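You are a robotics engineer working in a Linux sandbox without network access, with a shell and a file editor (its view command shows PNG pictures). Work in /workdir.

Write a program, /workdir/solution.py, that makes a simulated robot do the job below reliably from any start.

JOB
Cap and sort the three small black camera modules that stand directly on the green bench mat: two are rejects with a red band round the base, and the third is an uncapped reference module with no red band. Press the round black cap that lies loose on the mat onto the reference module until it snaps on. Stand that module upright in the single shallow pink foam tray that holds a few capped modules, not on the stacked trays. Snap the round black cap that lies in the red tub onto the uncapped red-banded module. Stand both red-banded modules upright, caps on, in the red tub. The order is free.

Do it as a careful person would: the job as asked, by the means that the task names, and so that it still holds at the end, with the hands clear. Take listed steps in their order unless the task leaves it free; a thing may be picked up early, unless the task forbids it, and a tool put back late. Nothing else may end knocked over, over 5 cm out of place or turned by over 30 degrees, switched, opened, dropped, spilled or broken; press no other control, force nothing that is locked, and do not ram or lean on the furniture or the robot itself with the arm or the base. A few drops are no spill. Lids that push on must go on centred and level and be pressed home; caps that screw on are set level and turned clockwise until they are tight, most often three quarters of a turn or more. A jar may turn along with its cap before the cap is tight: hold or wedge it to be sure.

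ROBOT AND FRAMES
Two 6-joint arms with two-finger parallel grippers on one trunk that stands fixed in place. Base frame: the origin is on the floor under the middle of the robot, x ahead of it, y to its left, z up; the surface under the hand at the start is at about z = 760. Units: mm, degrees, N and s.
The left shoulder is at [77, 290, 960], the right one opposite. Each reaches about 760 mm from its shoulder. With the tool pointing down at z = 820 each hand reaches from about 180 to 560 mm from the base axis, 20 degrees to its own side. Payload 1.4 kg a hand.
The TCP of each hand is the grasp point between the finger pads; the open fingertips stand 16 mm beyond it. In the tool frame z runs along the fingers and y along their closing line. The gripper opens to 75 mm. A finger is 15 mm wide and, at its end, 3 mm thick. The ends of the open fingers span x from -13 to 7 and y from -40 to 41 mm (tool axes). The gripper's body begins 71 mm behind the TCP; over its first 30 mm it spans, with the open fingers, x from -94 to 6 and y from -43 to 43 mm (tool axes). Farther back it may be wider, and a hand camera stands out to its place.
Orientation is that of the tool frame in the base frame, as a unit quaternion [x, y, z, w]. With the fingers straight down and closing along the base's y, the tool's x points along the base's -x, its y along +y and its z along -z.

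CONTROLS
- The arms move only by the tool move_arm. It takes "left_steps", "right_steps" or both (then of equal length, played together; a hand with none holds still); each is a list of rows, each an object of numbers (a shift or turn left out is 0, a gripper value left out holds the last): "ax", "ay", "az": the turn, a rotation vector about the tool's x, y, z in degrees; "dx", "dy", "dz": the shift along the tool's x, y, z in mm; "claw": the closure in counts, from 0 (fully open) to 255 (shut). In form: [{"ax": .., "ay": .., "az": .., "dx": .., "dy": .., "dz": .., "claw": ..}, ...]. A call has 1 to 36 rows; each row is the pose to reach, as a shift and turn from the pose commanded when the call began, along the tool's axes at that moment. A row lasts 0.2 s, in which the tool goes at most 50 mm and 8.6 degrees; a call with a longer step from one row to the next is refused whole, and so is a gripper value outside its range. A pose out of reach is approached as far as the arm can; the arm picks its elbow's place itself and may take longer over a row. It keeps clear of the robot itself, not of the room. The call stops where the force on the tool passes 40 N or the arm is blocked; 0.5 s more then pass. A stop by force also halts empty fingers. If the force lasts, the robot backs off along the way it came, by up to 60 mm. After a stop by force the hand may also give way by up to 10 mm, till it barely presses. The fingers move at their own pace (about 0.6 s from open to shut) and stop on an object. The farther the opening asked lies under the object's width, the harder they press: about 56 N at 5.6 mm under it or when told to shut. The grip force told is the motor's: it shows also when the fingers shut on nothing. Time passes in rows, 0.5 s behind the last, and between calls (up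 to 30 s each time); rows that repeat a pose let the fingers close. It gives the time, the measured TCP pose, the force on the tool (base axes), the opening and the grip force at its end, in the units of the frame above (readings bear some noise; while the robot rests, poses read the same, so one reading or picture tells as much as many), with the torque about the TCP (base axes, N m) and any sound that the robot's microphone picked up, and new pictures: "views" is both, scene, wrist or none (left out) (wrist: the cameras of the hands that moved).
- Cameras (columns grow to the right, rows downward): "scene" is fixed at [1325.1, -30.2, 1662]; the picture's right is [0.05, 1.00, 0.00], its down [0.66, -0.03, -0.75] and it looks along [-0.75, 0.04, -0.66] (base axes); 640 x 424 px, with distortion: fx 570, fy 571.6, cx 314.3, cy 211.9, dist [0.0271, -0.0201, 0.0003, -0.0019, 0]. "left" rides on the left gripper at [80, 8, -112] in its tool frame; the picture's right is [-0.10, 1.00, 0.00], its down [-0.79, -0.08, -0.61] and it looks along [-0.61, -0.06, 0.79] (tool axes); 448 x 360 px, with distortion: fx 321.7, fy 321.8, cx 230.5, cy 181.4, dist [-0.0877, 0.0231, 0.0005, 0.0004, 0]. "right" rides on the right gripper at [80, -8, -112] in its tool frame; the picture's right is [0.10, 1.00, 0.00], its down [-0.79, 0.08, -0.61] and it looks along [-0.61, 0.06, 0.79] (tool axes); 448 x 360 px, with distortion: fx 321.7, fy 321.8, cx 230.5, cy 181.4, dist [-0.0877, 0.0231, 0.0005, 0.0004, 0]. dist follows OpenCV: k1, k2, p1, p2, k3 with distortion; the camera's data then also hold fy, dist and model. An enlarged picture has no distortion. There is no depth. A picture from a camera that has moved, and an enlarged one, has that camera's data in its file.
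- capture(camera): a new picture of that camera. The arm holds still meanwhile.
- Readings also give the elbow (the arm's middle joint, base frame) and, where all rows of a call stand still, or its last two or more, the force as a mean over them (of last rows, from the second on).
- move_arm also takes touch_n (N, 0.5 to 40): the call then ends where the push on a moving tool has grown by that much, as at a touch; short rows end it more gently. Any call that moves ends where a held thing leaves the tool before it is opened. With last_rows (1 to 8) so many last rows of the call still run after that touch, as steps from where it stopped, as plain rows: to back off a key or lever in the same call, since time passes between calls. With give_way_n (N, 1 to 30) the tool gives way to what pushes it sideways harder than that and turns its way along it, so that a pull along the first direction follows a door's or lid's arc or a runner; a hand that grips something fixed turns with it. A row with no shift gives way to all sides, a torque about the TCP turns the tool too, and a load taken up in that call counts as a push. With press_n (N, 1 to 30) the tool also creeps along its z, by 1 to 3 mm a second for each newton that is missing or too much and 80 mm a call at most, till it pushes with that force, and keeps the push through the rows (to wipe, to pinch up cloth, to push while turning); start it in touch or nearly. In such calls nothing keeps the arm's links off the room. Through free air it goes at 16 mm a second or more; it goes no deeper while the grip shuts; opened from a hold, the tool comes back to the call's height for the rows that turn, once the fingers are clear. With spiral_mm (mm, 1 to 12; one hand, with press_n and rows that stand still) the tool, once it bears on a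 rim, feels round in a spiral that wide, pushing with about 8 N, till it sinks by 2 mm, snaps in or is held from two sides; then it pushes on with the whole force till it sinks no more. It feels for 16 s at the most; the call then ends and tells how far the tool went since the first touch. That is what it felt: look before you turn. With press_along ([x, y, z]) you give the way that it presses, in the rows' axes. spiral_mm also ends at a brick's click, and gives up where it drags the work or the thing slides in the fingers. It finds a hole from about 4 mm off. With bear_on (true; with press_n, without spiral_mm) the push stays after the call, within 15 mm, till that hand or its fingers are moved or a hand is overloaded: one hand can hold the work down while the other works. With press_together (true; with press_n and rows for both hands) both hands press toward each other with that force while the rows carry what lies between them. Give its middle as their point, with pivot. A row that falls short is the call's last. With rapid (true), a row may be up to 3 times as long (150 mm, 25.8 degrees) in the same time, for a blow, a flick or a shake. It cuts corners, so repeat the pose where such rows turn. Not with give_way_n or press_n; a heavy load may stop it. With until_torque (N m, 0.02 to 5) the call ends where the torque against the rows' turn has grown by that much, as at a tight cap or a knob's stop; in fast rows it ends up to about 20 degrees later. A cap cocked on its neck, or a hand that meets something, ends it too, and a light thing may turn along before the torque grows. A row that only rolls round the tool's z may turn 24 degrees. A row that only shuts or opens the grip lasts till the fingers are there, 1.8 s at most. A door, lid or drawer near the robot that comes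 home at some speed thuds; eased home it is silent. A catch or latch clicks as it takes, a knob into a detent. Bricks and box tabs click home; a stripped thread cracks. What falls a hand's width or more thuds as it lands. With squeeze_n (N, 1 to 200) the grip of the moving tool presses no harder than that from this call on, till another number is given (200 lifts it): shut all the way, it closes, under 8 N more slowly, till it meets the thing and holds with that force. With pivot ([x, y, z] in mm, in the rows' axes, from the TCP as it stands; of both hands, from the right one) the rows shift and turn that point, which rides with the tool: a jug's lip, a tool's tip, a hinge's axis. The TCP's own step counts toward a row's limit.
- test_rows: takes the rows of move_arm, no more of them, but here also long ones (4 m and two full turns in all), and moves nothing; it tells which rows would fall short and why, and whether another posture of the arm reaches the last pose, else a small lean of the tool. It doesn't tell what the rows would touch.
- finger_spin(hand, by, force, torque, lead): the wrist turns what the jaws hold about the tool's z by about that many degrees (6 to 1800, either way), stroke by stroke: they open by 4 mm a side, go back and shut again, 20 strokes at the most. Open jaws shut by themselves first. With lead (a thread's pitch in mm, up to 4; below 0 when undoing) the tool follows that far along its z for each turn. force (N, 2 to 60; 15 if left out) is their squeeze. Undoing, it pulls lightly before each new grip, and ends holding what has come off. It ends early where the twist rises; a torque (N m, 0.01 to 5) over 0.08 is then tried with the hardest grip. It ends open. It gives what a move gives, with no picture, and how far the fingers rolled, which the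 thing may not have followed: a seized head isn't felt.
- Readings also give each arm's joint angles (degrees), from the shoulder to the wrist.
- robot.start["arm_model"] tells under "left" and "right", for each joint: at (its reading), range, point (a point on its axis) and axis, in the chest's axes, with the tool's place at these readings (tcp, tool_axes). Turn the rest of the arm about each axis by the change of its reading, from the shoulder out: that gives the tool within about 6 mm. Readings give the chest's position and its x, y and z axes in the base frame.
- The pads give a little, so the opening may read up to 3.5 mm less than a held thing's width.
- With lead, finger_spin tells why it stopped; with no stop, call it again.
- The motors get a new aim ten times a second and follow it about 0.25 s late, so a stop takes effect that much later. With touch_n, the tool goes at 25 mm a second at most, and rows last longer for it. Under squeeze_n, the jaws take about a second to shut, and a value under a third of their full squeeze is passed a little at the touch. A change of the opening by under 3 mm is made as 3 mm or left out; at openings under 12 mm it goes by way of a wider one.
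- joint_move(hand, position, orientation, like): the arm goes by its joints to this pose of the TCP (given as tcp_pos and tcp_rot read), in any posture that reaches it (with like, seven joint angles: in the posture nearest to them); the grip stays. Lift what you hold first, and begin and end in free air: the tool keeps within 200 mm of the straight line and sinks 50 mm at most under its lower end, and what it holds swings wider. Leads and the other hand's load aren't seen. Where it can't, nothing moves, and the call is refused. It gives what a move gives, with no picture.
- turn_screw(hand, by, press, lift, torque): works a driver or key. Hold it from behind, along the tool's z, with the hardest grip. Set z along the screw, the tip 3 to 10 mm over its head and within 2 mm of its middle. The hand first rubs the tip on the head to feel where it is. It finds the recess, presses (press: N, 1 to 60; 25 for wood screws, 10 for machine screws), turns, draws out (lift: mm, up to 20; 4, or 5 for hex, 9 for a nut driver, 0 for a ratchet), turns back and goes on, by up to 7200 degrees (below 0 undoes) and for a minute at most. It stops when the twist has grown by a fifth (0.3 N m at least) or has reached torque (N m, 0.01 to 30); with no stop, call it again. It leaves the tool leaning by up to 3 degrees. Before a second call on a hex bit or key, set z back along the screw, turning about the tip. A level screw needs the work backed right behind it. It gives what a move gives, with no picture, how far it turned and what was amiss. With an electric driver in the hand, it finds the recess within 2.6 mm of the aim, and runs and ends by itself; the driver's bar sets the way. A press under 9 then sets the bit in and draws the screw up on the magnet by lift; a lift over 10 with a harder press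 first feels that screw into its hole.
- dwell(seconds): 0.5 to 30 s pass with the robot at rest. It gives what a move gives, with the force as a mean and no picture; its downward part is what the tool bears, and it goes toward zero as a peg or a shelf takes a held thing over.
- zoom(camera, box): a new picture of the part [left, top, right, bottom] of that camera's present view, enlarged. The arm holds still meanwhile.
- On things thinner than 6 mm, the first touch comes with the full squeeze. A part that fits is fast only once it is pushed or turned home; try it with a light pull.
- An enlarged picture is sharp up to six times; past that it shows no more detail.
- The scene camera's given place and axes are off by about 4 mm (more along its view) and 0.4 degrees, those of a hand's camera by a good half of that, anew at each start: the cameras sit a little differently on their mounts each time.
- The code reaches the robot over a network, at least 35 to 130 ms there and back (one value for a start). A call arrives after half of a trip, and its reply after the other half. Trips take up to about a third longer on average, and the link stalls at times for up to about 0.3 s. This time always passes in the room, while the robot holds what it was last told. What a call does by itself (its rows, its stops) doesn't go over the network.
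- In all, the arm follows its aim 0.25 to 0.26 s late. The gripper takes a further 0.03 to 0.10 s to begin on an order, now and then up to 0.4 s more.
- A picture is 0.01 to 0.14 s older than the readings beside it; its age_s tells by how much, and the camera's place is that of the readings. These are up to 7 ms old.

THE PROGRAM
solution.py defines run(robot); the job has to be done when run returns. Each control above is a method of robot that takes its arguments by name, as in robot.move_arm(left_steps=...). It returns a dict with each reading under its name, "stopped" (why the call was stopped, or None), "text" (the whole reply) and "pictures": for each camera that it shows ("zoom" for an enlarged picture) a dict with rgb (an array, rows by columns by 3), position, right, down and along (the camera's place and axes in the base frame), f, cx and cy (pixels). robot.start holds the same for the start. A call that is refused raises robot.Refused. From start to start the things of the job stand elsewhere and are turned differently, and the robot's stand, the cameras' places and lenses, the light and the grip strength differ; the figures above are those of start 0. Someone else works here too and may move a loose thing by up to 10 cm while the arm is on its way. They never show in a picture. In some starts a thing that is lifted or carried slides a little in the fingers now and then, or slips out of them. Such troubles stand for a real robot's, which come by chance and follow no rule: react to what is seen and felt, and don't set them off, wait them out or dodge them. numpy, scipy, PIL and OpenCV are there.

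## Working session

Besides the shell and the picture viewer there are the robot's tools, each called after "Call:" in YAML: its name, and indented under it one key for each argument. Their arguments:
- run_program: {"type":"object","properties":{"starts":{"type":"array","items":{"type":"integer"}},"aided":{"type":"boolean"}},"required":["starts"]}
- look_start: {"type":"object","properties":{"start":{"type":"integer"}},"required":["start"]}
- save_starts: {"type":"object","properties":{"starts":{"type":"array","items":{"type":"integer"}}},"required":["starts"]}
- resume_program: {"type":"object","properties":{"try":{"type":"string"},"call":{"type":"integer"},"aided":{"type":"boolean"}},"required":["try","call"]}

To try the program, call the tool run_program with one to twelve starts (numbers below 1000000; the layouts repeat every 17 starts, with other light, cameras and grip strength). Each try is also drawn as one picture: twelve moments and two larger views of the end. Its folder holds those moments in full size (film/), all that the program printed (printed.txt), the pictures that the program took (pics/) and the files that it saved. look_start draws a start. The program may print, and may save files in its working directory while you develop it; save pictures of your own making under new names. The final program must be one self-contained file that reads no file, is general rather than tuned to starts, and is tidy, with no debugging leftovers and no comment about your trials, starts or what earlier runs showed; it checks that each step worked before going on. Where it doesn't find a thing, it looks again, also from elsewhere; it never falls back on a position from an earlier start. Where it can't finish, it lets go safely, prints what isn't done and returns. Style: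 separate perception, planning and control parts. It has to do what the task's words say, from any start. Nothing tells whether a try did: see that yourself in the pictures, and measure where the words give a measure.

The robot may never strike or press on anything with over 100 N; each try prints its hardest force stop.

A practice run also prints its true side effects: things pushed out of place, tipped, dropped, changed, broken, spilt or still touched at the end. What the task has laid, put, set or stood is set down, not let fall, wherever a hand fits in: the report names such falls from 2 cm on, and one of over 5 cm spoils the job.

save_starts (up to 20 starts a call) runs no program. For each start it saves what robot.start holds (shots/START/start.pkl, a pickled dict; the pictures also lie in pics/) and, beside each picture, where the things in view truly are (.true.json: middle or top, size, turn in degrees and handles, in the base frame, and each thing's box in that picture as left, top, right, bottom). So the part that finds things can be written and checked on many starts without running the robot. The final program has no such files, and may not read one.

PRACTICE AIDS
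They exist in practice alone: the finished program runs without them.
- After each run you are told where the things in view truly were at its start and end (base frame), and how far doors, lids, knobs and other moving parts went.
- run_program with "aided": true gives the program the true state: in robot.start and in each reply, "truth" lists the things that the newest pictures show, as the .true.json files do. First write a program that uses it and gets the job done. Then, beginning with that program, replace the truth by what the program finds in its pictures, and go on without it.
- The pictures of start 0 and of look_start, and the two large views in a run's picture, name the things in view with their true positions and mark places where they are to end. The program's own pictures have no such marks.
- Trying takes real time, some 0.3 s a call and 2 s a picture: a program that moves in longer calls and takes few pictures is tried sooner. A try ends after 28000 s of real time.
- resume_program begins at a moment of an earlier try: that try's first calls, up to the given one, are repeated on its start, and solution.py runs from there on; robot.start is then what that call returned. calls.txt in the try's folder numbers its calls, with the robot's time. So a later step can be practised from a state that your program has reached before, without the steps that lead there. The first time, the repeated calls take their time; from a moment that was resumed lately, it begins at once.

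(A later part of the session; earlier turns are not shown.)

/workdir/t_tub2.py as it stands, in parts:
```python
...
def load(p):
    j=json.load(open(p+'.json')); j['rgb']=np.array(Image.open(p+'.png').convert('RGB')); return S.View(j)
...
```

Call:
run_program:
  starts: [5001,5002,5003,5004,5005,5006,5007,5008,5009,5010,5011,5012]

```text
start 5001: the program ran to its end; ended at 213 s after 243 calls; force stops 0; side effects: none; picture: runs/029_start5001/film.png
truly, at the start (base frame, mm): reference module middle [283.0, -23.0, 770.0], turned -170.0 degrees; foam work tray top [700.0, 49.0, 768.0], turned -90.0 degrees; red-banded reject module middle [423.0, -175.0, 770.0], turned 143.0 degrees; reject tub top [432.0, -269.0, 763.0], turned 85.0 degrees; red-banded reject module middle [350.0, -150.0, 770.0], turned -90.0 degrees; round cap middle [350.0, -150.0, 777.0], turned -90.0 degrees; round cap middle [410.0, 100.0, 766.0], turned -90.0 degrees; round cap middle [432.0, -269.0, 770.0], turned 85.0 degrees; reject tub middle [432.0, -269.0, 777.0], turned 85.0 degrees; round cap middle [557.0, -101.0, 785.0], turned 80.0 degrees; camera module middle [557.0, -101.0, 778.0], turned 80.0 degrees; round cap middle [564.0, -66.0, 785.0], turned -150.0 degrees; camera module middle [564.0, -66.0, 778.0], turned -150.0 degrees; round cap middle [589.0, -103.0, 785.0], turned -140.0 degrees; camera module middle [589.0, -103.0, 778.0], turned -140.0 degrees; round cap middle [598.0, -58.0, 785.0], turned -145.0 degrees
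truly, at the end (base frame, mm): reference module middle [653.0, 127.0, 778.0], turned -129.0 degrees; foam work tray top [700.0, 49.0, 768.0], turned -90.0 degrees; red-banded reject module middle [407.0, -268.0, 774.0], turned 128.0 degrees; reject tub top [432.0, -269.0, 763.0], turned 85.0 degrees; red-banded reject module middle [445.0, -271.0, 774.0], turned -121.0 degrees; round cap middle [407.0, -268.0, 781.0], turned 99.0 degrees; reject tub middle [432.0, -269.0, 777.0], turned 85.0 degrees; round cap middle [445.0, -271.0, 781.0], turned -121.0 degrees; oval cover middle [577.0, -500.0, 769.0], turned -109.0 degrees; round cap middle [557.0, -101.0, 785.0], turned 80.0 degrees; camera module middle [557.0, -101.0, 778.0], turned 80.0 degrees; oval cover middle [577.0, -531.0, 769.0], turned -73.0 degrees; round cap middle [589.0, -103.0, 785.0], turned -140.0 degrees
Done: the reference module stands in the foam tray and both rejects in the red tub.

start 5002: the program ran to its end; ended at 208 s after 236 calls; force stops 0; side effects: none; picture: runs/029_start5002/film.png
truly, at the start (base frame, mm): reference module middle [239.0, -7.0, 770.0], turned 80.0 degrees; foam work tray top [601.0, 127.0, 768.0], turned -92.0 degrees; red-banded reject module middle [316.0, 43.0, 770.0], turned 163.0 degrees; reject tub top [339.0, -226.0, 763.0], turned 143.0 degrees; red-banded reject module middle [300.0, -100.0, 770.0], turned -90.0 degrees; round cap middle [360.0, 150.0, 766.0], turned -90.0 degrees; round cap middle [339.0, -226.0, 770.0], turned 143.0 degrees; reject tub middle [339.0, -226.0, 777.0], turned 143.0 degrees; round cap middle [300.0, -100.0, 777.0], turned -90.0 degrees; round cap middle [460.0, 17.0, 785.0], turned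 -152.0 degrees; round cap middle [452.0, -17.0, 785.0], turned 78.0 degrees; camera module middle [460.0, 17.0, 778.0], turned -152.0 degrees; camera module middle [452.0, -17.0, 778.0], turned 78.0 degrees; round cap middle [494.0, 24.0, 785.0], turned -147.0 degrees; round cap middle [484.0, -21.0, 785.0], turned -142.0 degrees; camera module middle [494.0, 24.0, 778.0], turned -147.0 degrees
truly, at the end (base frame, mm): reference module middle [618.0, 109.0, 778.0], turned 127.0 degrees; foam work tray top [601.0, 127.0, 768.0], turned -92.0 degrees; red-banded reject module middle [320.0, -247.0, 774.0], turned 152.0 degrees; reject tub top [339.0, -226.0, 763.0], turned 143.0 degrees; red-banded reject module middle [344.0, -217.0, 774.0], turned -83.0 degrees; round cap middle [320.0, -247.0, 781.0], turned 133.0 degrees; round cap middle [344.0, -217.0, 781.0], turned -83.0 degrees; reject tub middle [339.0, -226.0, 777.0], turned 143.0 degrees; oval cover middle [527.0, -450.0, 769.0], turned -109.0 degrees; oval cover middle [527.0, -481.0, 769.0], turned -73.0 degrees; oval cover middle [527.0, -515.0, 769.0], turned -66.0 degrees; oval cover middle [564.0, -449.0, 769.0], turned -98.0 degrees; cover dish middle [545.0, -500.0, 768.0], turned -90.0 degrees; oval cover middle [564.0, -483.0, 769.0], turned -96.0 degrees; oval cover middle [527.0, -552.0, 769.0], turned -76.0 degrees; round cap middle [452.0, -17.0, 785.0], turned 78.0 degrees
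Done: the reference module stands in the foam tray and both rejects in the red tub.

start 5003: the program ran to its end; ended at 236 s after 426 calls; force stops 0; side effects: none; picture: runs/029_start5003/film.png
truly, at the start (base frame, mm): reference module middle [364.0, 20.0, 770.0], turned 140.0 degrees; foam work tray top [694.0, 113.0, 768.0], turned -93.0 degrees; red-banded reject module middle [371.0, 88.0, 770.0], turned 51.0 degrees; reject tub top [361.0, -204.0, 763.0], turned 33.0 degrees; red-banded reject module middle [300.0, -100.0, 770.0], turned -90.0 degrees; round cap middle [361.0, -204.0, 770.0], turned 33.0 degrees; reject tub middle [361.0, -204.0, 777.0], turned 33.0 degrees; round cap middle [300.0, -100.0, 777.0], turned -90.0 degrees; round cap middle [360.0, 150.0, 766.0], turned -90.0 degrees; round cap middle [544.0, -30.0, 785.0], turned 77.0 degrees; camera module middle [544.0, -30.0, 778.0], turned 77.0 degrees; camera module middle [628.0, -169.0, 823.0], turned -81.0 degrees; camera module middle [627.0, -203.0, 823.0], turned -88.0 degrees; camera module middle [628.0, -136.0, 823.0], turned -97.0 degrees; camera module middle [626.0, -236.0, 823.0], turned -84.0 degrees; round cap middle [575.0, -33.0, 785.0], turned -143.0 degrees
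truly, at the end (base frame, mm): reference module middle [652.0, 175.0, 778.0], turned 172.0 degrees; foam work tray top [694.0, 113.0, 768.0], turned -93.0 degrees; red-banded reject module middle [343.0, -184.0, 774.0], turned -69.0 degrees; reject tub top [361.0, -204.0, 763.0], turned 33.0 degrees; red-banded reject module middle [369.0, -217.0, 774.0], turned 169.0 degrees; round cap middle [369.0, -217.0, 781.0], turned 169.0 degrees; round cap middle [343.0, -184.0, 781.0], turned -47.0 degrees; reject tub middle [361.0, -204.0, 777.0], turned 33.0 degrees; oval cover middle [527.0, -450.0, 769.0], turned -109.0 degrees; oval cover middle [527.0, -481.0, 769.0], turned -73.0 degrees; oval cover middle [527.0, -515.0, 769.0], turned -66.0 degrees; oval cover middle [564.0, -449.0, 769.0], turned -98.0 degrees; cover dish middle [545.0, -500.0, 768.0], turned -90.0 degrees; oval cover middle [564.0, -483.0, 769.0], turned -96.0 degrees; oval cover middle [527.0, -552.0, 769.0], turned -76.0 degrees; camera module middle [626.0, -304.0, 823.0], turned -93.0 degrees
Done: the reference module stands in the foam tray and both rejects in the red tub.

start 5004: the program ran to its end; ended at 276 s after 420 calls; force stops 0; side effects: none; picture: runs/029_start5004/film.png
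truly, at the start (base frame, mm): reference module middle [326.0, -1.0, 770.0], turned -1.0 degrees; foam work tray top [650.0, 99.0, 768.0], turned -90.0 degrees; red-banded reject module middle [365.0, 82.0, 770.0], turned -30.0 degrees; reject tub top [318.0, -222.0, 763.0], turned 96.0 degrees; red-banded reject module middle [300.0, -100.0, 770.0], turned -90.0 degrees; round cap middle [300.0, -100.0, 777.0], turned -90.0 degrees; round cap middle [318.0, -222.0, 770.0], turned 96.0 degrees; reject tub middle [318.0, -222.0, 777.0], turned 96.0 degrees; round cap middle [360.0, 150.0, 766.0], turned -90.0 degrees; round cap middle [507.0, -51.0, 785.0], turned 80.0 degrees; camera module middle [507.0, -51.0, 778.0], turned 80.0 degrees; round cap middle [514.0, -16.0, 785.0], turned -150.0 degrees; round cap middle [539.0, -53.0, 785.0], turned -140.0 degrees; camera module middle [514.0, -16.0, 778.0], turned -150.0 degrees; camera module middle [539.0, -53.0, 778.0], turned -140.0 degrees; round cap middle [548.0, -8.0, 785.0], turned -145.0 degrees
truly, at the end (base frame, mm): reference module middle [654.0, 141.0, 778.0], turned 33.0 degrees; foam work tray top [650.0, 99.0, 768.0], turned -90.0 degrees; red-banded reject module middle [292.0, -225.0, 774.0], turned -83.0 degrees; reject tub top [318.0, -222.0, 763.0], turned 96.0 degrees; red-banded reject module middle [331.0, -222.0, 774.0], turned -126.0 degrees; round cap middle [292.0, -225.0, 781.0], turned 109.0 degrees; round cap middle [331.0, -222.0, 781.0], turned -126.0 degrees; reject tub middle [318.0, -222.0, 777.0], turned 96.0 degrees; oval cover middle [527.0, -450.0, 769.0], turned -109.0 degrees; oval cover middle [527.0, -481.0, 769.0], turned -73.0 degrees; oval cover middle [527.0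, -515.0, 769.0], turned -66.0 degrees; oval cover middle [564.0, -449.0, 769.0], turned -98.0 degrees; cover dish middle [545.0, -500.0, 768.0], turned -90.0 degrees; oval cover middle [564.0, -483.0, 769.0], turned -96.0 degrees; oval cover middle [527.0, -552.0, 769.0], turned -76.0 degrees; camera module middle [626.0, -304.0, 823.0], turned -93.0 degrees
Done: the reference module stands in the foam tray and both rejects in the red tub.

start 5005: the program ran to its end; ended at 196 s after 226 calls; force stops 0; side effects: none; picture: runs/029_start5005/film.png
truly, at the start (base frame, mm): reference module middle [320.0, 40.0, 770.0], turned -160.0 degrees; foam work tray top [650.0, 99.0, 768.0], turned -90.0 degrees; red-banded reject module middle [310.0, -39.0, 770.0], turned 133.0 degrees; reject tub top [363.0, -223.0, 763.0], turned -68.0 degrees; red-banded reject module middle [300.0, -100.0, 770.0], turned -90.0 degrees; round cap middle [300.0, -100.0, 777.0], turned -90.0 degrees; round cap middle [360.0, 150.0, 766.0], turned -90.0 degrees; round cap middle [363.0, -223.0, 770.0], turned -68.0 degrees; reject tub middle [363.0, -223.0, 777.0], turned -68.0 degrees; round cap middle [507.0, -51.0, 785.0], turned 80.0 degrees; camera module middle [507.0, -51.0, 778.0], turned 80.0 degrees; round cap middle [514.0, -16.0, 785.0], turned -150.0 degrees; camera module middle [514.0, -16.0, 778.0], turned -150.0 degrees; round cap middle [539.0, -53.0, 785.0], turned -140.0 degrees; camera module middle [539.0, -53.0, 778.0], turned -140.0 degrees; round cap middle [548.0, -8.0, 785.0], turned -145.0 degrees
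truly, at the end (base frame, mm): reference module middle [653.0, 124.0, 778.0], turned -128.0 degrees; foam work tray top [650.0, 99.0, 768.0], turned -90.0 degrees; red-banded reject module middle [340.0, -231.0, 774.0], turned 97.0 degrees; reject tub top [363.0, -223.0, 763.0], turned -68.0 degrees; red-banded reject module middle [376.0, -220.0, 774.0], turned -118.0 degrees; round cap middle [340.0, -231.0, 781.0], turned -70.0 degrees; reject tub middle [363.0, -223.0, 777.0], turned -68.0 degrees; round cap middle [376.0, -220.0, 781.0], turned -118.0 degrees; oval cover middle [527.0, -450.0, 769.0], turned -109.0 degrees; oval cover middle [527.0, -481.0, 769.0], turned -72.0 degrees; oval cover middle [527.0, -515.0, 769.0], turned -66.0 degrees; oval cover middle [564.0, -449.0, 769.0], turned -98.0 degrees; cover dish middle [545.0, -500.0, 768.0], turned -90.0 degrees; oval cover middle [564.0, -482.0, 769.0], turned -96.0 degrees; oval cover middle [527.0, -552.0, 769.0], turned -76.0 degrees; camera module middle [626.0, -304.0, 823.0], turned -93.0 degrees
Done: the reference module stands in the foam tray and both rejects in the red tub.

start 5006: the program ran to its end; ended at 202 s after 219 calls; force stops 0; side effects: none; picture: runs/029_start5006/film.png
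truly, at the start (base frame, mm): reference module middle [364.0, 91.0, 770.0], turned 176.0 degrees; foam work tray top [700.0, 99.0, 768.0], turned -90.0 degrees; red-banded reject module middle [377.0, -44.0, 770.0], turned 177.0 degrees; reject tub top [416.0, -287.0, 763.0], turned 59.0 degrees; red-banded reject module middle [350.0, -100.0, 770.0], turned -90.0 degrees; round cap middle [410.0, 150.0, 766.0], turned -90.0 degrees; round cap middle [350.0, -100.0, 777.0], turned -90.0 degrees; round cap middle [416.0, -287.0, 770.0], turned 59.0 degrees; reject tub middle [416.0, -287.0, 777.0], turned 59.0 degrees; round cap middle [564.0, -16.0, 785.0], turned -150.0 degrees; camera module middle [564.0, -16.0, 778.0], turned -150.0 degrees; round cap middle [557.0, -51.0, 785.0], turned 80.0 degrees; camera module middle [557.0, -51.0, 778.0], turned 80.0 degrees; round cap middle [598.0, -8.0, 785.0], turned -145.0 degrees; camera module middle [598.0, -8.0, 778.0], turned -145.0 degrees; round cap middle [589.0, -53.0, 785.0], turned -140.0 degrees
truly, at the end (base frame, mm): reference module middle [660.0, 196.0, 778.0], turned -159.0 degrees; foam work tray top [700.0, 99.0, 768.0], turned -90.0 degrees; red-banded reject module middle [394.0, -274.0, 774.0], turned 112.0 degrees; reject tub top [416.0, -287.0, 763.0], turned 59.0 degrees; red-banded reject module middle [426.0, -296.0, 774.0], turned -156.0 degrees; round cap middle [394.0, -274.0, 781.0], turned 67.0 degrees; round cap middle [426.0, -296.0, 781.0], turned -156.0 degrees; reject tub middle [416.0, -287.0, 777.0], turned 59.0 degrees; oval cover middle [577.0, -450.0, 769.0], turned -109.0 degrees; oval cover middle [577.0, -481.0, 769.0], turned -73.0 degrees; oval cover middle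 [577.0, -515.0, 769.0], turned -66.0 degrees; oval cover middle [614.0, -449.0, 769.0], turned -98.0 degrees; cover dish middle [595.0, -500.0, 768.0], turned -90.0 degrees; oval cover middle [577.0, -552.0, 769.0], turned -76.0 degrees; oval cover middle [614.0, -483.0, 769.0], turned -96.0 degrees
Done: the reference module stands in the foam tray and both rejects in the red tub.

start 5007: the program ran to its end; ended at 247 s after 287 calls; force stops 0; side effects: none; picture: runs/029_start5007/film.png
truly, at the start (base frame, mm): reference module middle [378.0, 150.0, 770.0], turned 46.0 degrees; foam work tray top [650.0, 49.0, 768.0], turned -90.0 degrees; red-banded reject module middle [277.0, -36.0, 770.0], turned 33.0 degrees; reject tub top [297.0, -245.0, 763.0], turned 122.0 degrees; red-banded reject module middle [300.0, -150.0, 770.0], turned -90.0 degrees; round cap middle [300.0, -150.0, 777.0], turned -90.0 degrees; round cap middle [297.0, -245.0, 770.0], turned 122.0 degrees; reject tub middle [297.0, -245.0, 777.0], turned 122.0 degrees; round cap middle [507.0, -101.0, 785.0], turned 80.0 degrees; camera module middle [507.0, -101.0, 778.0], turned 80.0 degrees; round cap middle [514.0, -66.0, 785.0], turned -150.0 degrees; round cap middle [539.0, -103.0, 785.0], turned -140.0 degrees; camera module middle [514.0, -66.0, 778.0], turned -150.0 degrees; camera module middle [539.0, -103.0, 778.0], turned -140.0 degrees; round cap middle [548.0, -58.0, 785.0], turned -145.0 degrees; camera module middle [548.0, -58.0, 778.0], turned -145.0 degrees
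truly, at the end (base frame, mm): reference module middle [635.0, 95.0, 778.0], turned 53.0 degrees; foam work tray top [650.0, 49.0, 768.0], turned -90.0 degrees; red-banded reject module middle [276.0, -259.0, 774.0], turned 61.0 degrees; reject tub top [297.0, -245.0, 763.0], turned 122.0 degrees; red-banded reject module middle [310.0, -241.0, 774.0], turned -154.0 degrees; round cap middle [276.0, -259.0, 781.0], turned 111.0 degrees; round cap middle [310.0, -241.0, 781.0], turned -154.0 degrees; reject tub middle [297.0, -245.0, 777.0], turned 122.0 degrees; oval cover middle [527.0, -500.0, 769.0], turned -109.0 degrees; round cap middle [507.0, -101.0, 785.0], turned 80.0 degrees; camera module middle [507.0, -101.0, 778.0], turned 80.0 degrees; oval cover middle [527.0, -531.0, 769.0], turned -73.0 degrees; oval cover middle [564.0, -499.0, 769.0], turned -98.0 degrees; round cap middle [539.0, -103.0, 785.0], turned -140.0 degrees; camera module middle [627.0, -320.0, 823.0], turned -87.0 degrees; camera module middle [626.0, -354.0, 823.0], turned -93.0 degrees
Done: the reference module stands in the foam tray and both rejects in the red tub.

start 5008: the program ran to its end; ended at 237 s after 258 calls; force stops 0; side effects: none; picture: runs/029_start5008/film.png
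truly, at the start (base frame, mm): reference module middle [244.0, -1.0, 770.0], turned -77.0 degrees; foam work tray top [665.0, 129.0, 768.0], turned -92.0 degrees; red-banded reject module middle [346.0, -32.0, 770.0], turned 139.0 degrees; reject tub top [356.0, -242.0, 763.0], turned -122.0 degrees; red-banded reject module middle [300.0, -100.0, 770.0], turned -90.0 degrees; round cap middle [360.0, 150.0, 766.0], turned -90.0 degrees; round cap middle [300.0, -100.0, 777.0], turned -90.0 degrees; round cap middle [356.0, -242.0, 770.0], turned -122.0 degrees; reject tub middle [356.0, -242.0, 777.0], turned -122.0 degrees; round cap middle [526.0, 17.0, 785.0], turned -152.0 degrees; camera module middle [526.0, 17.0, 778.0], turned -152.0 degrees; round cap middle [518.0, -18.0, 785.0], turned 78.0 degrees; camera module middle [518.0, -18.0, 778.0], turned 78.0 degrees; round cap middle [560.0, 24.0, 785.0], turned -147.0 degrees; camera module middle [560.0, 24.0, 778.0], turned -147.0 degrees; round cap middle [550.0, -20.0, 785.0], turned -142.0 degrees
truly, at the end (base frame, mm): reference module middle [649.0, 149.0, 778.0], turned -31.0 degrees; foam work tray top [665.0, 129.0, 768.0], turned -92.0 degrees; red-banded reject module middle [335.0, -224.0, 774.0], turned 66.0 degrees; reject tub top [356.0, -242.0, 763.0], turned -122.0 degrees; red-banded reject module middle [366.0, -251.0, 774.0], turned -165.0 degrees; round cap middle [335.0, -224.0, 781.0], turned -116.0 degrees; round cap middle [366.0, -251.0, 781.0], turned -165.0 degrees; reject tub middle [356.0, -242.0, 777.0], turned -122.0 degrees; oval cover middle [527.0, -450.0, 769.0], turned -109.0 degrees; oval cover middle [527.0, -481.0, 769.0], turned -73.0 degrees; oval cover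 middle [527.0, -515.0, 769.0], turned -66.0 degrees; oval cover middle [564.0, -449.0, 769.0], turned -98.0 degrees; cover dish middle [545.0, -500.0, 768.0], turned -90.0 degrees; oval cover middle [564.0, -483.0, 769.0], turned -96.0 degrees; oval cover middle [527.0, -552.0, 769.0], turned -76.0 degrees; camera module middle [626.0, -304.0, 823.0], turned -93.0 degrees
Done: the reference module stands in the foam tray and both rejects in the red tub.

start 5009: the program ran to its end; ended at 194 s after 225 calls; force stops 0; side effects: none; picture: runs/029_start5009/film.png
truly, at the start (base frame, mm): reference module middle [257.0, 50.0, 770.0], turned -102.0 degrees; foam work tray top [650.0, 99.0, 768.0], turned -90.0 degrees; red-banded reject module middle [231.0, -75.0, 770.0], turned 120.0 degrees; reject tub top [295.0, -250.0, 763.0], turned -81.0 degrees; red-banded reject module middle [300.0, -100.0, 770.0], turned -90.0 degrees; round cap middle [360.0, 150.0, 766.0], turned -90.0 degrees; round cap middle [300.0, -100.0, 777.0], turned -90.0 degrees; round cap middle [295.0, -250.0, 770.0], turned -81.0 degrees; reject tub middle [295.0, -250.0, 777.0], turned -81.0 degrees; round cap middle [507.0, -51.0, 785.0], turned 80.0 degrees; round cap middle [514.0, -16.0, 785.0], turned -150.0 degrees; camera module middle [507.0, -51.0, 778.0], turned 80.0 degrees; camera module middle [514.0, -16.0, 778.0], turned -150.0 degrees; round cap middle [539.0, -53.0, 785.0], turned -140.0 degrees; round cap middle [548.0, -8.0, 785.0], turned -145.0 degrees; camera module middle [539.0, -53.0, 778.0], turned -140.0 degrees
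truly, at the end (base frame, mm): reference module middle [647.0, 141.0, 778.0], turned -64.0 degrees; foam work tray top [650.0, 99.0, 768.0], turned -90.0 degrees; red-banded reject module middle [272.0, -257.0, 774.0], turned 79.0 degrees; reject tub top [295.0, -250.0, 763.0], turned -81.0 degrees; red-banded reject module middle [308.0, -247.0, 774.0], turned -117.0 degrees; round cap middle [272.0, -257.0, 781.0], turned -81.0 degrees; round cap middle [308.0, -247.0, 781.0], turned -117.0 degrees; reject tub middle [295.0, -250.0, 777.0], turned -81.0 degrees; oval cover middle [527.0, -450.0, 769.0], turned -109.0 degrees; oval cover middle [527.0, -481.0, 769.0], turned -73.0 degrees; oval cover middle [527.0, -515.0, 769.0], turned -66.0 degrees; oval cover middle [564.0, -449.0, 769.0], turned -98.0 degrees; cover dish middle [545.0, -500.0, 768.0], turned -90.0 degrees; oval cover middle [564.0, -483.0, 769.0], turned -96.0 degrees; oval cover middle [527.0, -552.0, 769.0], turned -76.0 degrees; camera module middle [626.0, -304.0, 823.0], turned -93.0 degrees
Done: the reference module stands in the foam tray and both rejects in the red tub.

start 5010: the program ran to its end; ended at 224 s after 239 calls; force stops 0; side effects: none; picture: runs/029_start5010/film.png
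truly, at the start (base frame, mm): reference module middle [327.0, 98.0, 770.0], turned -118.0 degrees; foam work tray top [650.0, 149.0, 768.0], turned -90.0 degrees; red-banded reject module middle [381.0, -25.0, 770.0], turned -28.0 degrees; reject tub top [306.0, -191.0, 763.0], turned -152.0 degrees; red-banded reject module middle [300.0, -50.0, 770.0], turned -90.0 degrees; round cap middle [300.0, -50.0, 777.0], turned -90.0 degrees; round cap middle [360.0, 200.0, 766.0], turned -90.0 degrees; round cap middle [306.0, -191.0, 770.0], turned -152.0 degrees; reject tub middle [306.0, -191.0, 777.0], turned -152.0 degrees; round cap middle [507.0, -1.0, 785.0], turned 80.0 degrees; camera module middle [507.0, -1.0, 778.0], turned 80.0 degrees; round cap middle [514.0, 34.0, 785.0], turned -150.0 degrees; round cap middle [539.0, -3.0, 785.0], turned -140.0 degrees; camera module middle [514.0, 34.0, 778.0], turned -150.0 degrees; camera module middle [539.0, -3.0, 778.0], turned -140.0 degrees; round cap middle [548.0, 42.0, 785.0], turned -145.0 degrees
truly, at the end (base frame, mm): reference module middle [658.0, 161.0, 778.0], turned -93.0 degrees; foam work tray top [650.0, 149.0, 768.0], turned -90.0 degrees; red-banded reject module middle [294.0, -170.0, 774.0], turned -123.0 degrees; reject tub top [306.0, -191.0, 763.0], turned -152.0 degrees; red-banded reject module middle [314.0, -205.0, 774.0], turned 164.0 degrees; round cap middle [314.0, -205.0, 781.0], turned 164.0 degrees; reject tub middle [306.0, -191.0, 777.0], turned -152.0 degrees; round cap middle [294.0, -170.0, 781.0], turned 130.0 degrees; oval cover middle [527.0, -400.0, 769.0], turned -109.0 degrees; oval cover middle [527.0, -431.0, 769.0], turned -73.0 degrees; oval cover middle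 [527.0, -465.0, 769.0], turned -66.0 degrees; cover dish middle [545.0, -450.0, 768.0], turned -90.0 degrees; oval cover middle [564.0, -399.0, 769.0], turned -98.0 degrees; oval cover middle [527.0, -502.0, 769.0], turned -76.0 degrees; oval cover middle [564.0, -433.0, 769.0], turned -96.0 degrees; oval cover middle [564.0, -469.0, 769.0], turned -83.0 degrees
Done: the reference module stands in the foam tray and both rejects in the red tub.

start 5011: the program ran to its end; ended at 234 s after 258 calls; force stops 0; side effects: none; picture: runs/029_start5011/film.png
truly, at the start (base frame, mm): reference module middle [268.0, 86.0, 770.0], turned 85.0 degrees; foam work tray top [650.0, 99.0, 768.0], turned -90.0 degrees; red-banded reject module middle [305.0, -150.0, 770.0], turned -179.0 degrees; reject tub top [324.0, -256.0, 763.0], turned 4.0 degrees; red-banded reject module middle [300.0, -100.0, 770.0], turned -90.0 degrees; round cap middle [360.0, 150.0, 766.0], turned -90.0 degrees; round cap middle [300.0, -100.0, 777.0], turned -90.0 degrees; round cap middle [324.0, -256.0, 770.0], turned 4.0 degrees; reject tub middle [324.0, -256.0, 777.0], turned 4.0 degrees; round cap middle [507.0, -51.0, 785.0], turned 80.0 degrees; camera module middle [507.0, -51.0, 778.0], turned 80.0 degrees; round cap middle [514.0, -16.0, 785.0], turned -150.0 degrees; round cap middle [539.0, -53.0, 785.0], turned -140.0 degrees; camera module middle [514.0, -16.0, 778.0], turned -150.0 degrees; camera module middle [539.0, -53.0, 778.0], turned -140.0 degrees; round cap middle [548.0, -8.0, 785.0], turned -145.0 degrees
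truly, at the end (base frame, mm): reference module middle [640.0, 126.0, 778.0], turned 118.0 degrees; foam work tray top [650.0, 99.0, 768.0], turned -90.0 degrees; red-banded reject module middle [325.0, -279.0, 774.0], turned -108.0 degrees; reject tub top [324.0, -256.0, 763.0], turned 4.0 degrees; red-banded reject module middle [324.0, -242.0, 774.0], turned 159.0 degrees; round cap middle [325.0, -279.0, 781.0], turned 82.0 degrees; round cap middle [324.0, -242.0, 781.0], turned 159.0 degrees; reject tub middle [324.0, -256.0, 777.0], turned 4.0 degrees; oval cover middle [527.0, -450.0, 769.0], turned -109.0 degrees; oval cover middle [527.0, -481.0, 769.0], turned -73.0 degrees; oval cover middle [527.0, -515.0, 769.0], turned -66.0 degrees; oval cover middle [564.0, -449.0, 769.0], turned -98.0 degrees; cover dish middle [545.0, -500.0, 768.0], turned -90.0 degrees; oval cover middle [564.0, -483.0, 769.0], turned -96.0 degrees; oval cover middle [527.0, -552.0, 769.0], turned -76.0 degrees; camera module middle [626.0, -304.0, 823.0], turned -93.0 degrees
Done: the reference module stands in the foam tray and both rejects in the red tub.

start 5012: the program ran to its end; ended at 217 s after 250 calls; force stops 0; side effects: none; picture: runs/029_start5012/film.png
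truly, at the start (base frame, mm): reference module middle [277.0, 150.0, 770.0], turned -52.0 degrees; foam work tray top [650.0, 99.0, 768.0], turned -90.0 degrees; red-banded reject module middle [239.0, -73.0, 770.0], turned 16.0 degrees; reject tub top [386.0, -232.0, 763.0], turned -28.0 degrees; red-banded reject module middle [300.0, -100.0, 770.0], turned -90.0 degrees; round cap middle [300.0, -100.0, 777.0], turned -90.0 degrees; round cap middle [386.0, -232.0, 770.0], turned -28.0 degrees; reject tub middle [386.0, -232.0, 777.0], turned -28.0 degrees; round cap middle [507.0, -51.0, 785.0], turned 80.0 degrees; camera module middle [507.0, -51.0, 778.0], turned 80.0 degrees; round cap middle [514.0, -16.0, 785.0], turned -150.0 degrees; camera module middle [514.0, -16.0, 778.0], turned -150.0 degrees; round cap middle [539.0, -53.0, 785.0], turned -140.0 degrees; camera module middle [539.0, -53.0, 778.0], turned -140.0 degrees; round cap middle [548.0, -8.0, 785.0], turned -145.0 degrees; camera module middle [548.0, -8.0, 778.0], turned -145.0 degrees
truly, at the end (base frame, mm): reference module middle [641.0, 126.0, 778.0], turned -33.0 degrees; foam work tray top [650.0, 99.0, 768.0], turned -90.0 degrees; red-banded reject module middle [375.0, -255.0, 774.0], turned 24.0 degrees; reject tub top [386.0, -232.0, 763.0], turned -28.0 degrees; red-banded reject module middle [393.0, -220.0, 774.0], turned -65.0 degrees; round cap middle [375.0, -255.0, 781.0], turned -34.0 degrees; reject tub middle [386.0, -232.0, 777.0], turned -28.0 degrees; round cap middle [393.0, -220.0, 781.0], turned -65.0 degrees; oval cover middle [527.0, -450.0, 769.0], turned -109.0 degrees; oval cover middle [527.0, -481.0, 769.0], turned -72.0 degrees; oval cover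 middle [527.0, -515.0, 769.0], turned -66.0 degrees; oval cover middle [564.0, -449.0, 769.0], turned -98.0 degrees; cover dish middle [545.0, -500.0, 768.0], turned -90.0 degrees; oval cover middle [564.0, -482.0, 769.0], turned -96.0 degrees; oval cover middle [527.0, -552.0, 769.0], turned -76.0 degrees; camera module middle [626.0, -304.0, 823.0], turned -93.0 degrees
Done: the reference module stands in the foam tray and both rejects in the red tub.
```

```bash
cd /workdir; python - <<'E'
import json, glob
from PIL import Image, ImageDraw
W,H=224,180; im=Image.new('RGB',(W*6,H*2))
for i,s in enumerate(range(5001,5013)):
    fs=[f for f in sorted(glob.glob(f'runs/029_start{s}/pics/*_zoom.json')) if 440<json.load(open(f))['position'][0]<700 and json.load(open(f))['position'][2]<1100]
    p=Image.open(fs[-1][:-4]+'png').convert('RGB').resize((W,H)); ImageDraw.Draw(p).text((3,3),str(s),fill='yellow'); im.paste(p,(W*(i%6),H*(i//6)))
im.save('/tmp/v.png')
E
cmp solution.py tmp/final_3.py && cmp solution.py runs/029_start5012/solution.py && echo same; grep -n "#" solution.py | grep -v "# ---" | cut -c1-140
```

```text
same
19:CAP_SEAT = 10.6          # height of a seated cap's rim over the module's foot
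20:TURRET_TOP = 19.4        # height of the rim of a cap that rests on the lens turret
21:TIP = 16.0               # the fingertips stand this far beyond the TCP
23:GOOD_FIT = 0.3           # share of an outline that lies on edges of a hand camera's picture
63:# Perception: pictures and outline fitting
175:    rings: tuple             # radius, height, brightness step inward on the near side
176:    profile: tuple           # radius, height
177:    plain_rings: tuple       # the rings that are hard to mistake for others
178:    waist: float             # the height about which the rings lie
344:# Perception: what stands where on the bench
381:    taper: float             # how much the foot lies inside the rim
598:    LOW = np.array([140.0, -420.0, MAT_Z])       # the part of the bench that the arms serve
662:# Planning
726:HANDY_REACH = 480.0      # from the shoulder, with the fingers nearly straight down
727:TRAY_PITCH = 34.0        # the fingers lean this far to reach into the tray ...
728:TRAY_REACH = 608.0       # ... and then get this far
734:# corners of a finger (x, y outward from the pad, z) and of the gripper's body, in the tool's axes
862:# Control: the arms
872:    FRICTION = np.array([0.22, 0.66, 0.42, 0.27, 0.30, 0.36])   # degrees a joint trails its aim
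873:    STIFFNESS = np.array([80.0, 80.0, 80.0, 10.0, 10.0, 10.0])  # N m per radian
880:        self.mount = None                 # correction of the camera's place, tool axes
881:        self.offset = np.zeros(3)         # this arm's frame less the scene camera's
882:        self.load = None                  # the Thing in the fingers
883:        self.hold = None                  # its foot and axis, in the tool's axes
884:        self.sound = None                 # the last "snap" or "pop" of a cap
1031:# Control: what a hand does with things
1363:# The job
1373:        self.in_tub = None        # what a hand's camera has seen in the tub, while that holds
1374:        self.in_tray = None       # the reference module, where it was stood in the tray
1375:        self.last_place = None    # where a hand was when a step went wrong
1376:        self.failures = 0         # how often in a row a step has gone wrong; varies the next approach
1378:    # Looking
1407:    # Choosing hands and postures
1426:    # Moving things
1485:    # The steps
```

View /tmp/v.png

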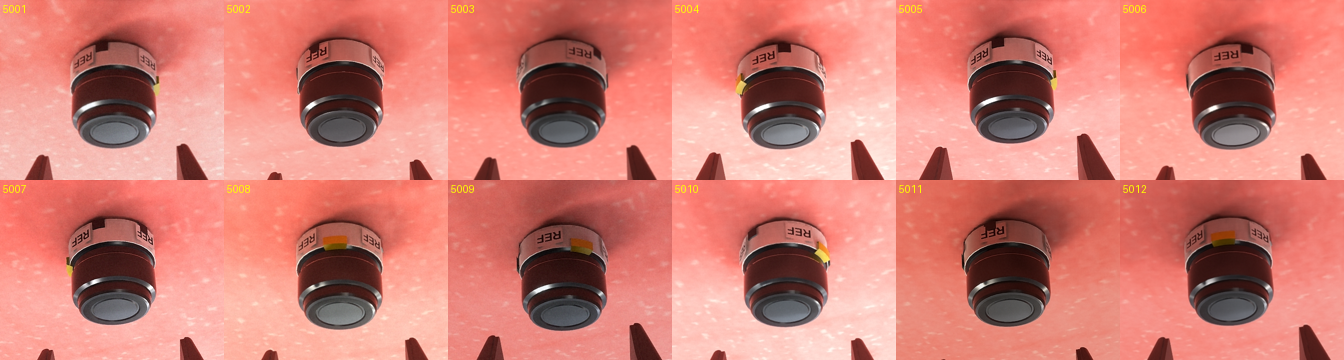

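```bash
cd /workdir && cmp solution.py tmp/final_3.py && echo "same as final_3" && python3 -m py_compile solution.py && echo compiles && wc -l solution.py && grep -nE "open\(|pickle|truth|DBG|imwrite|np\.load|\.save\(" solution.py; echo "grep done"
```

```text
same as final_3
compiles
1605 solution.py
grep done
```

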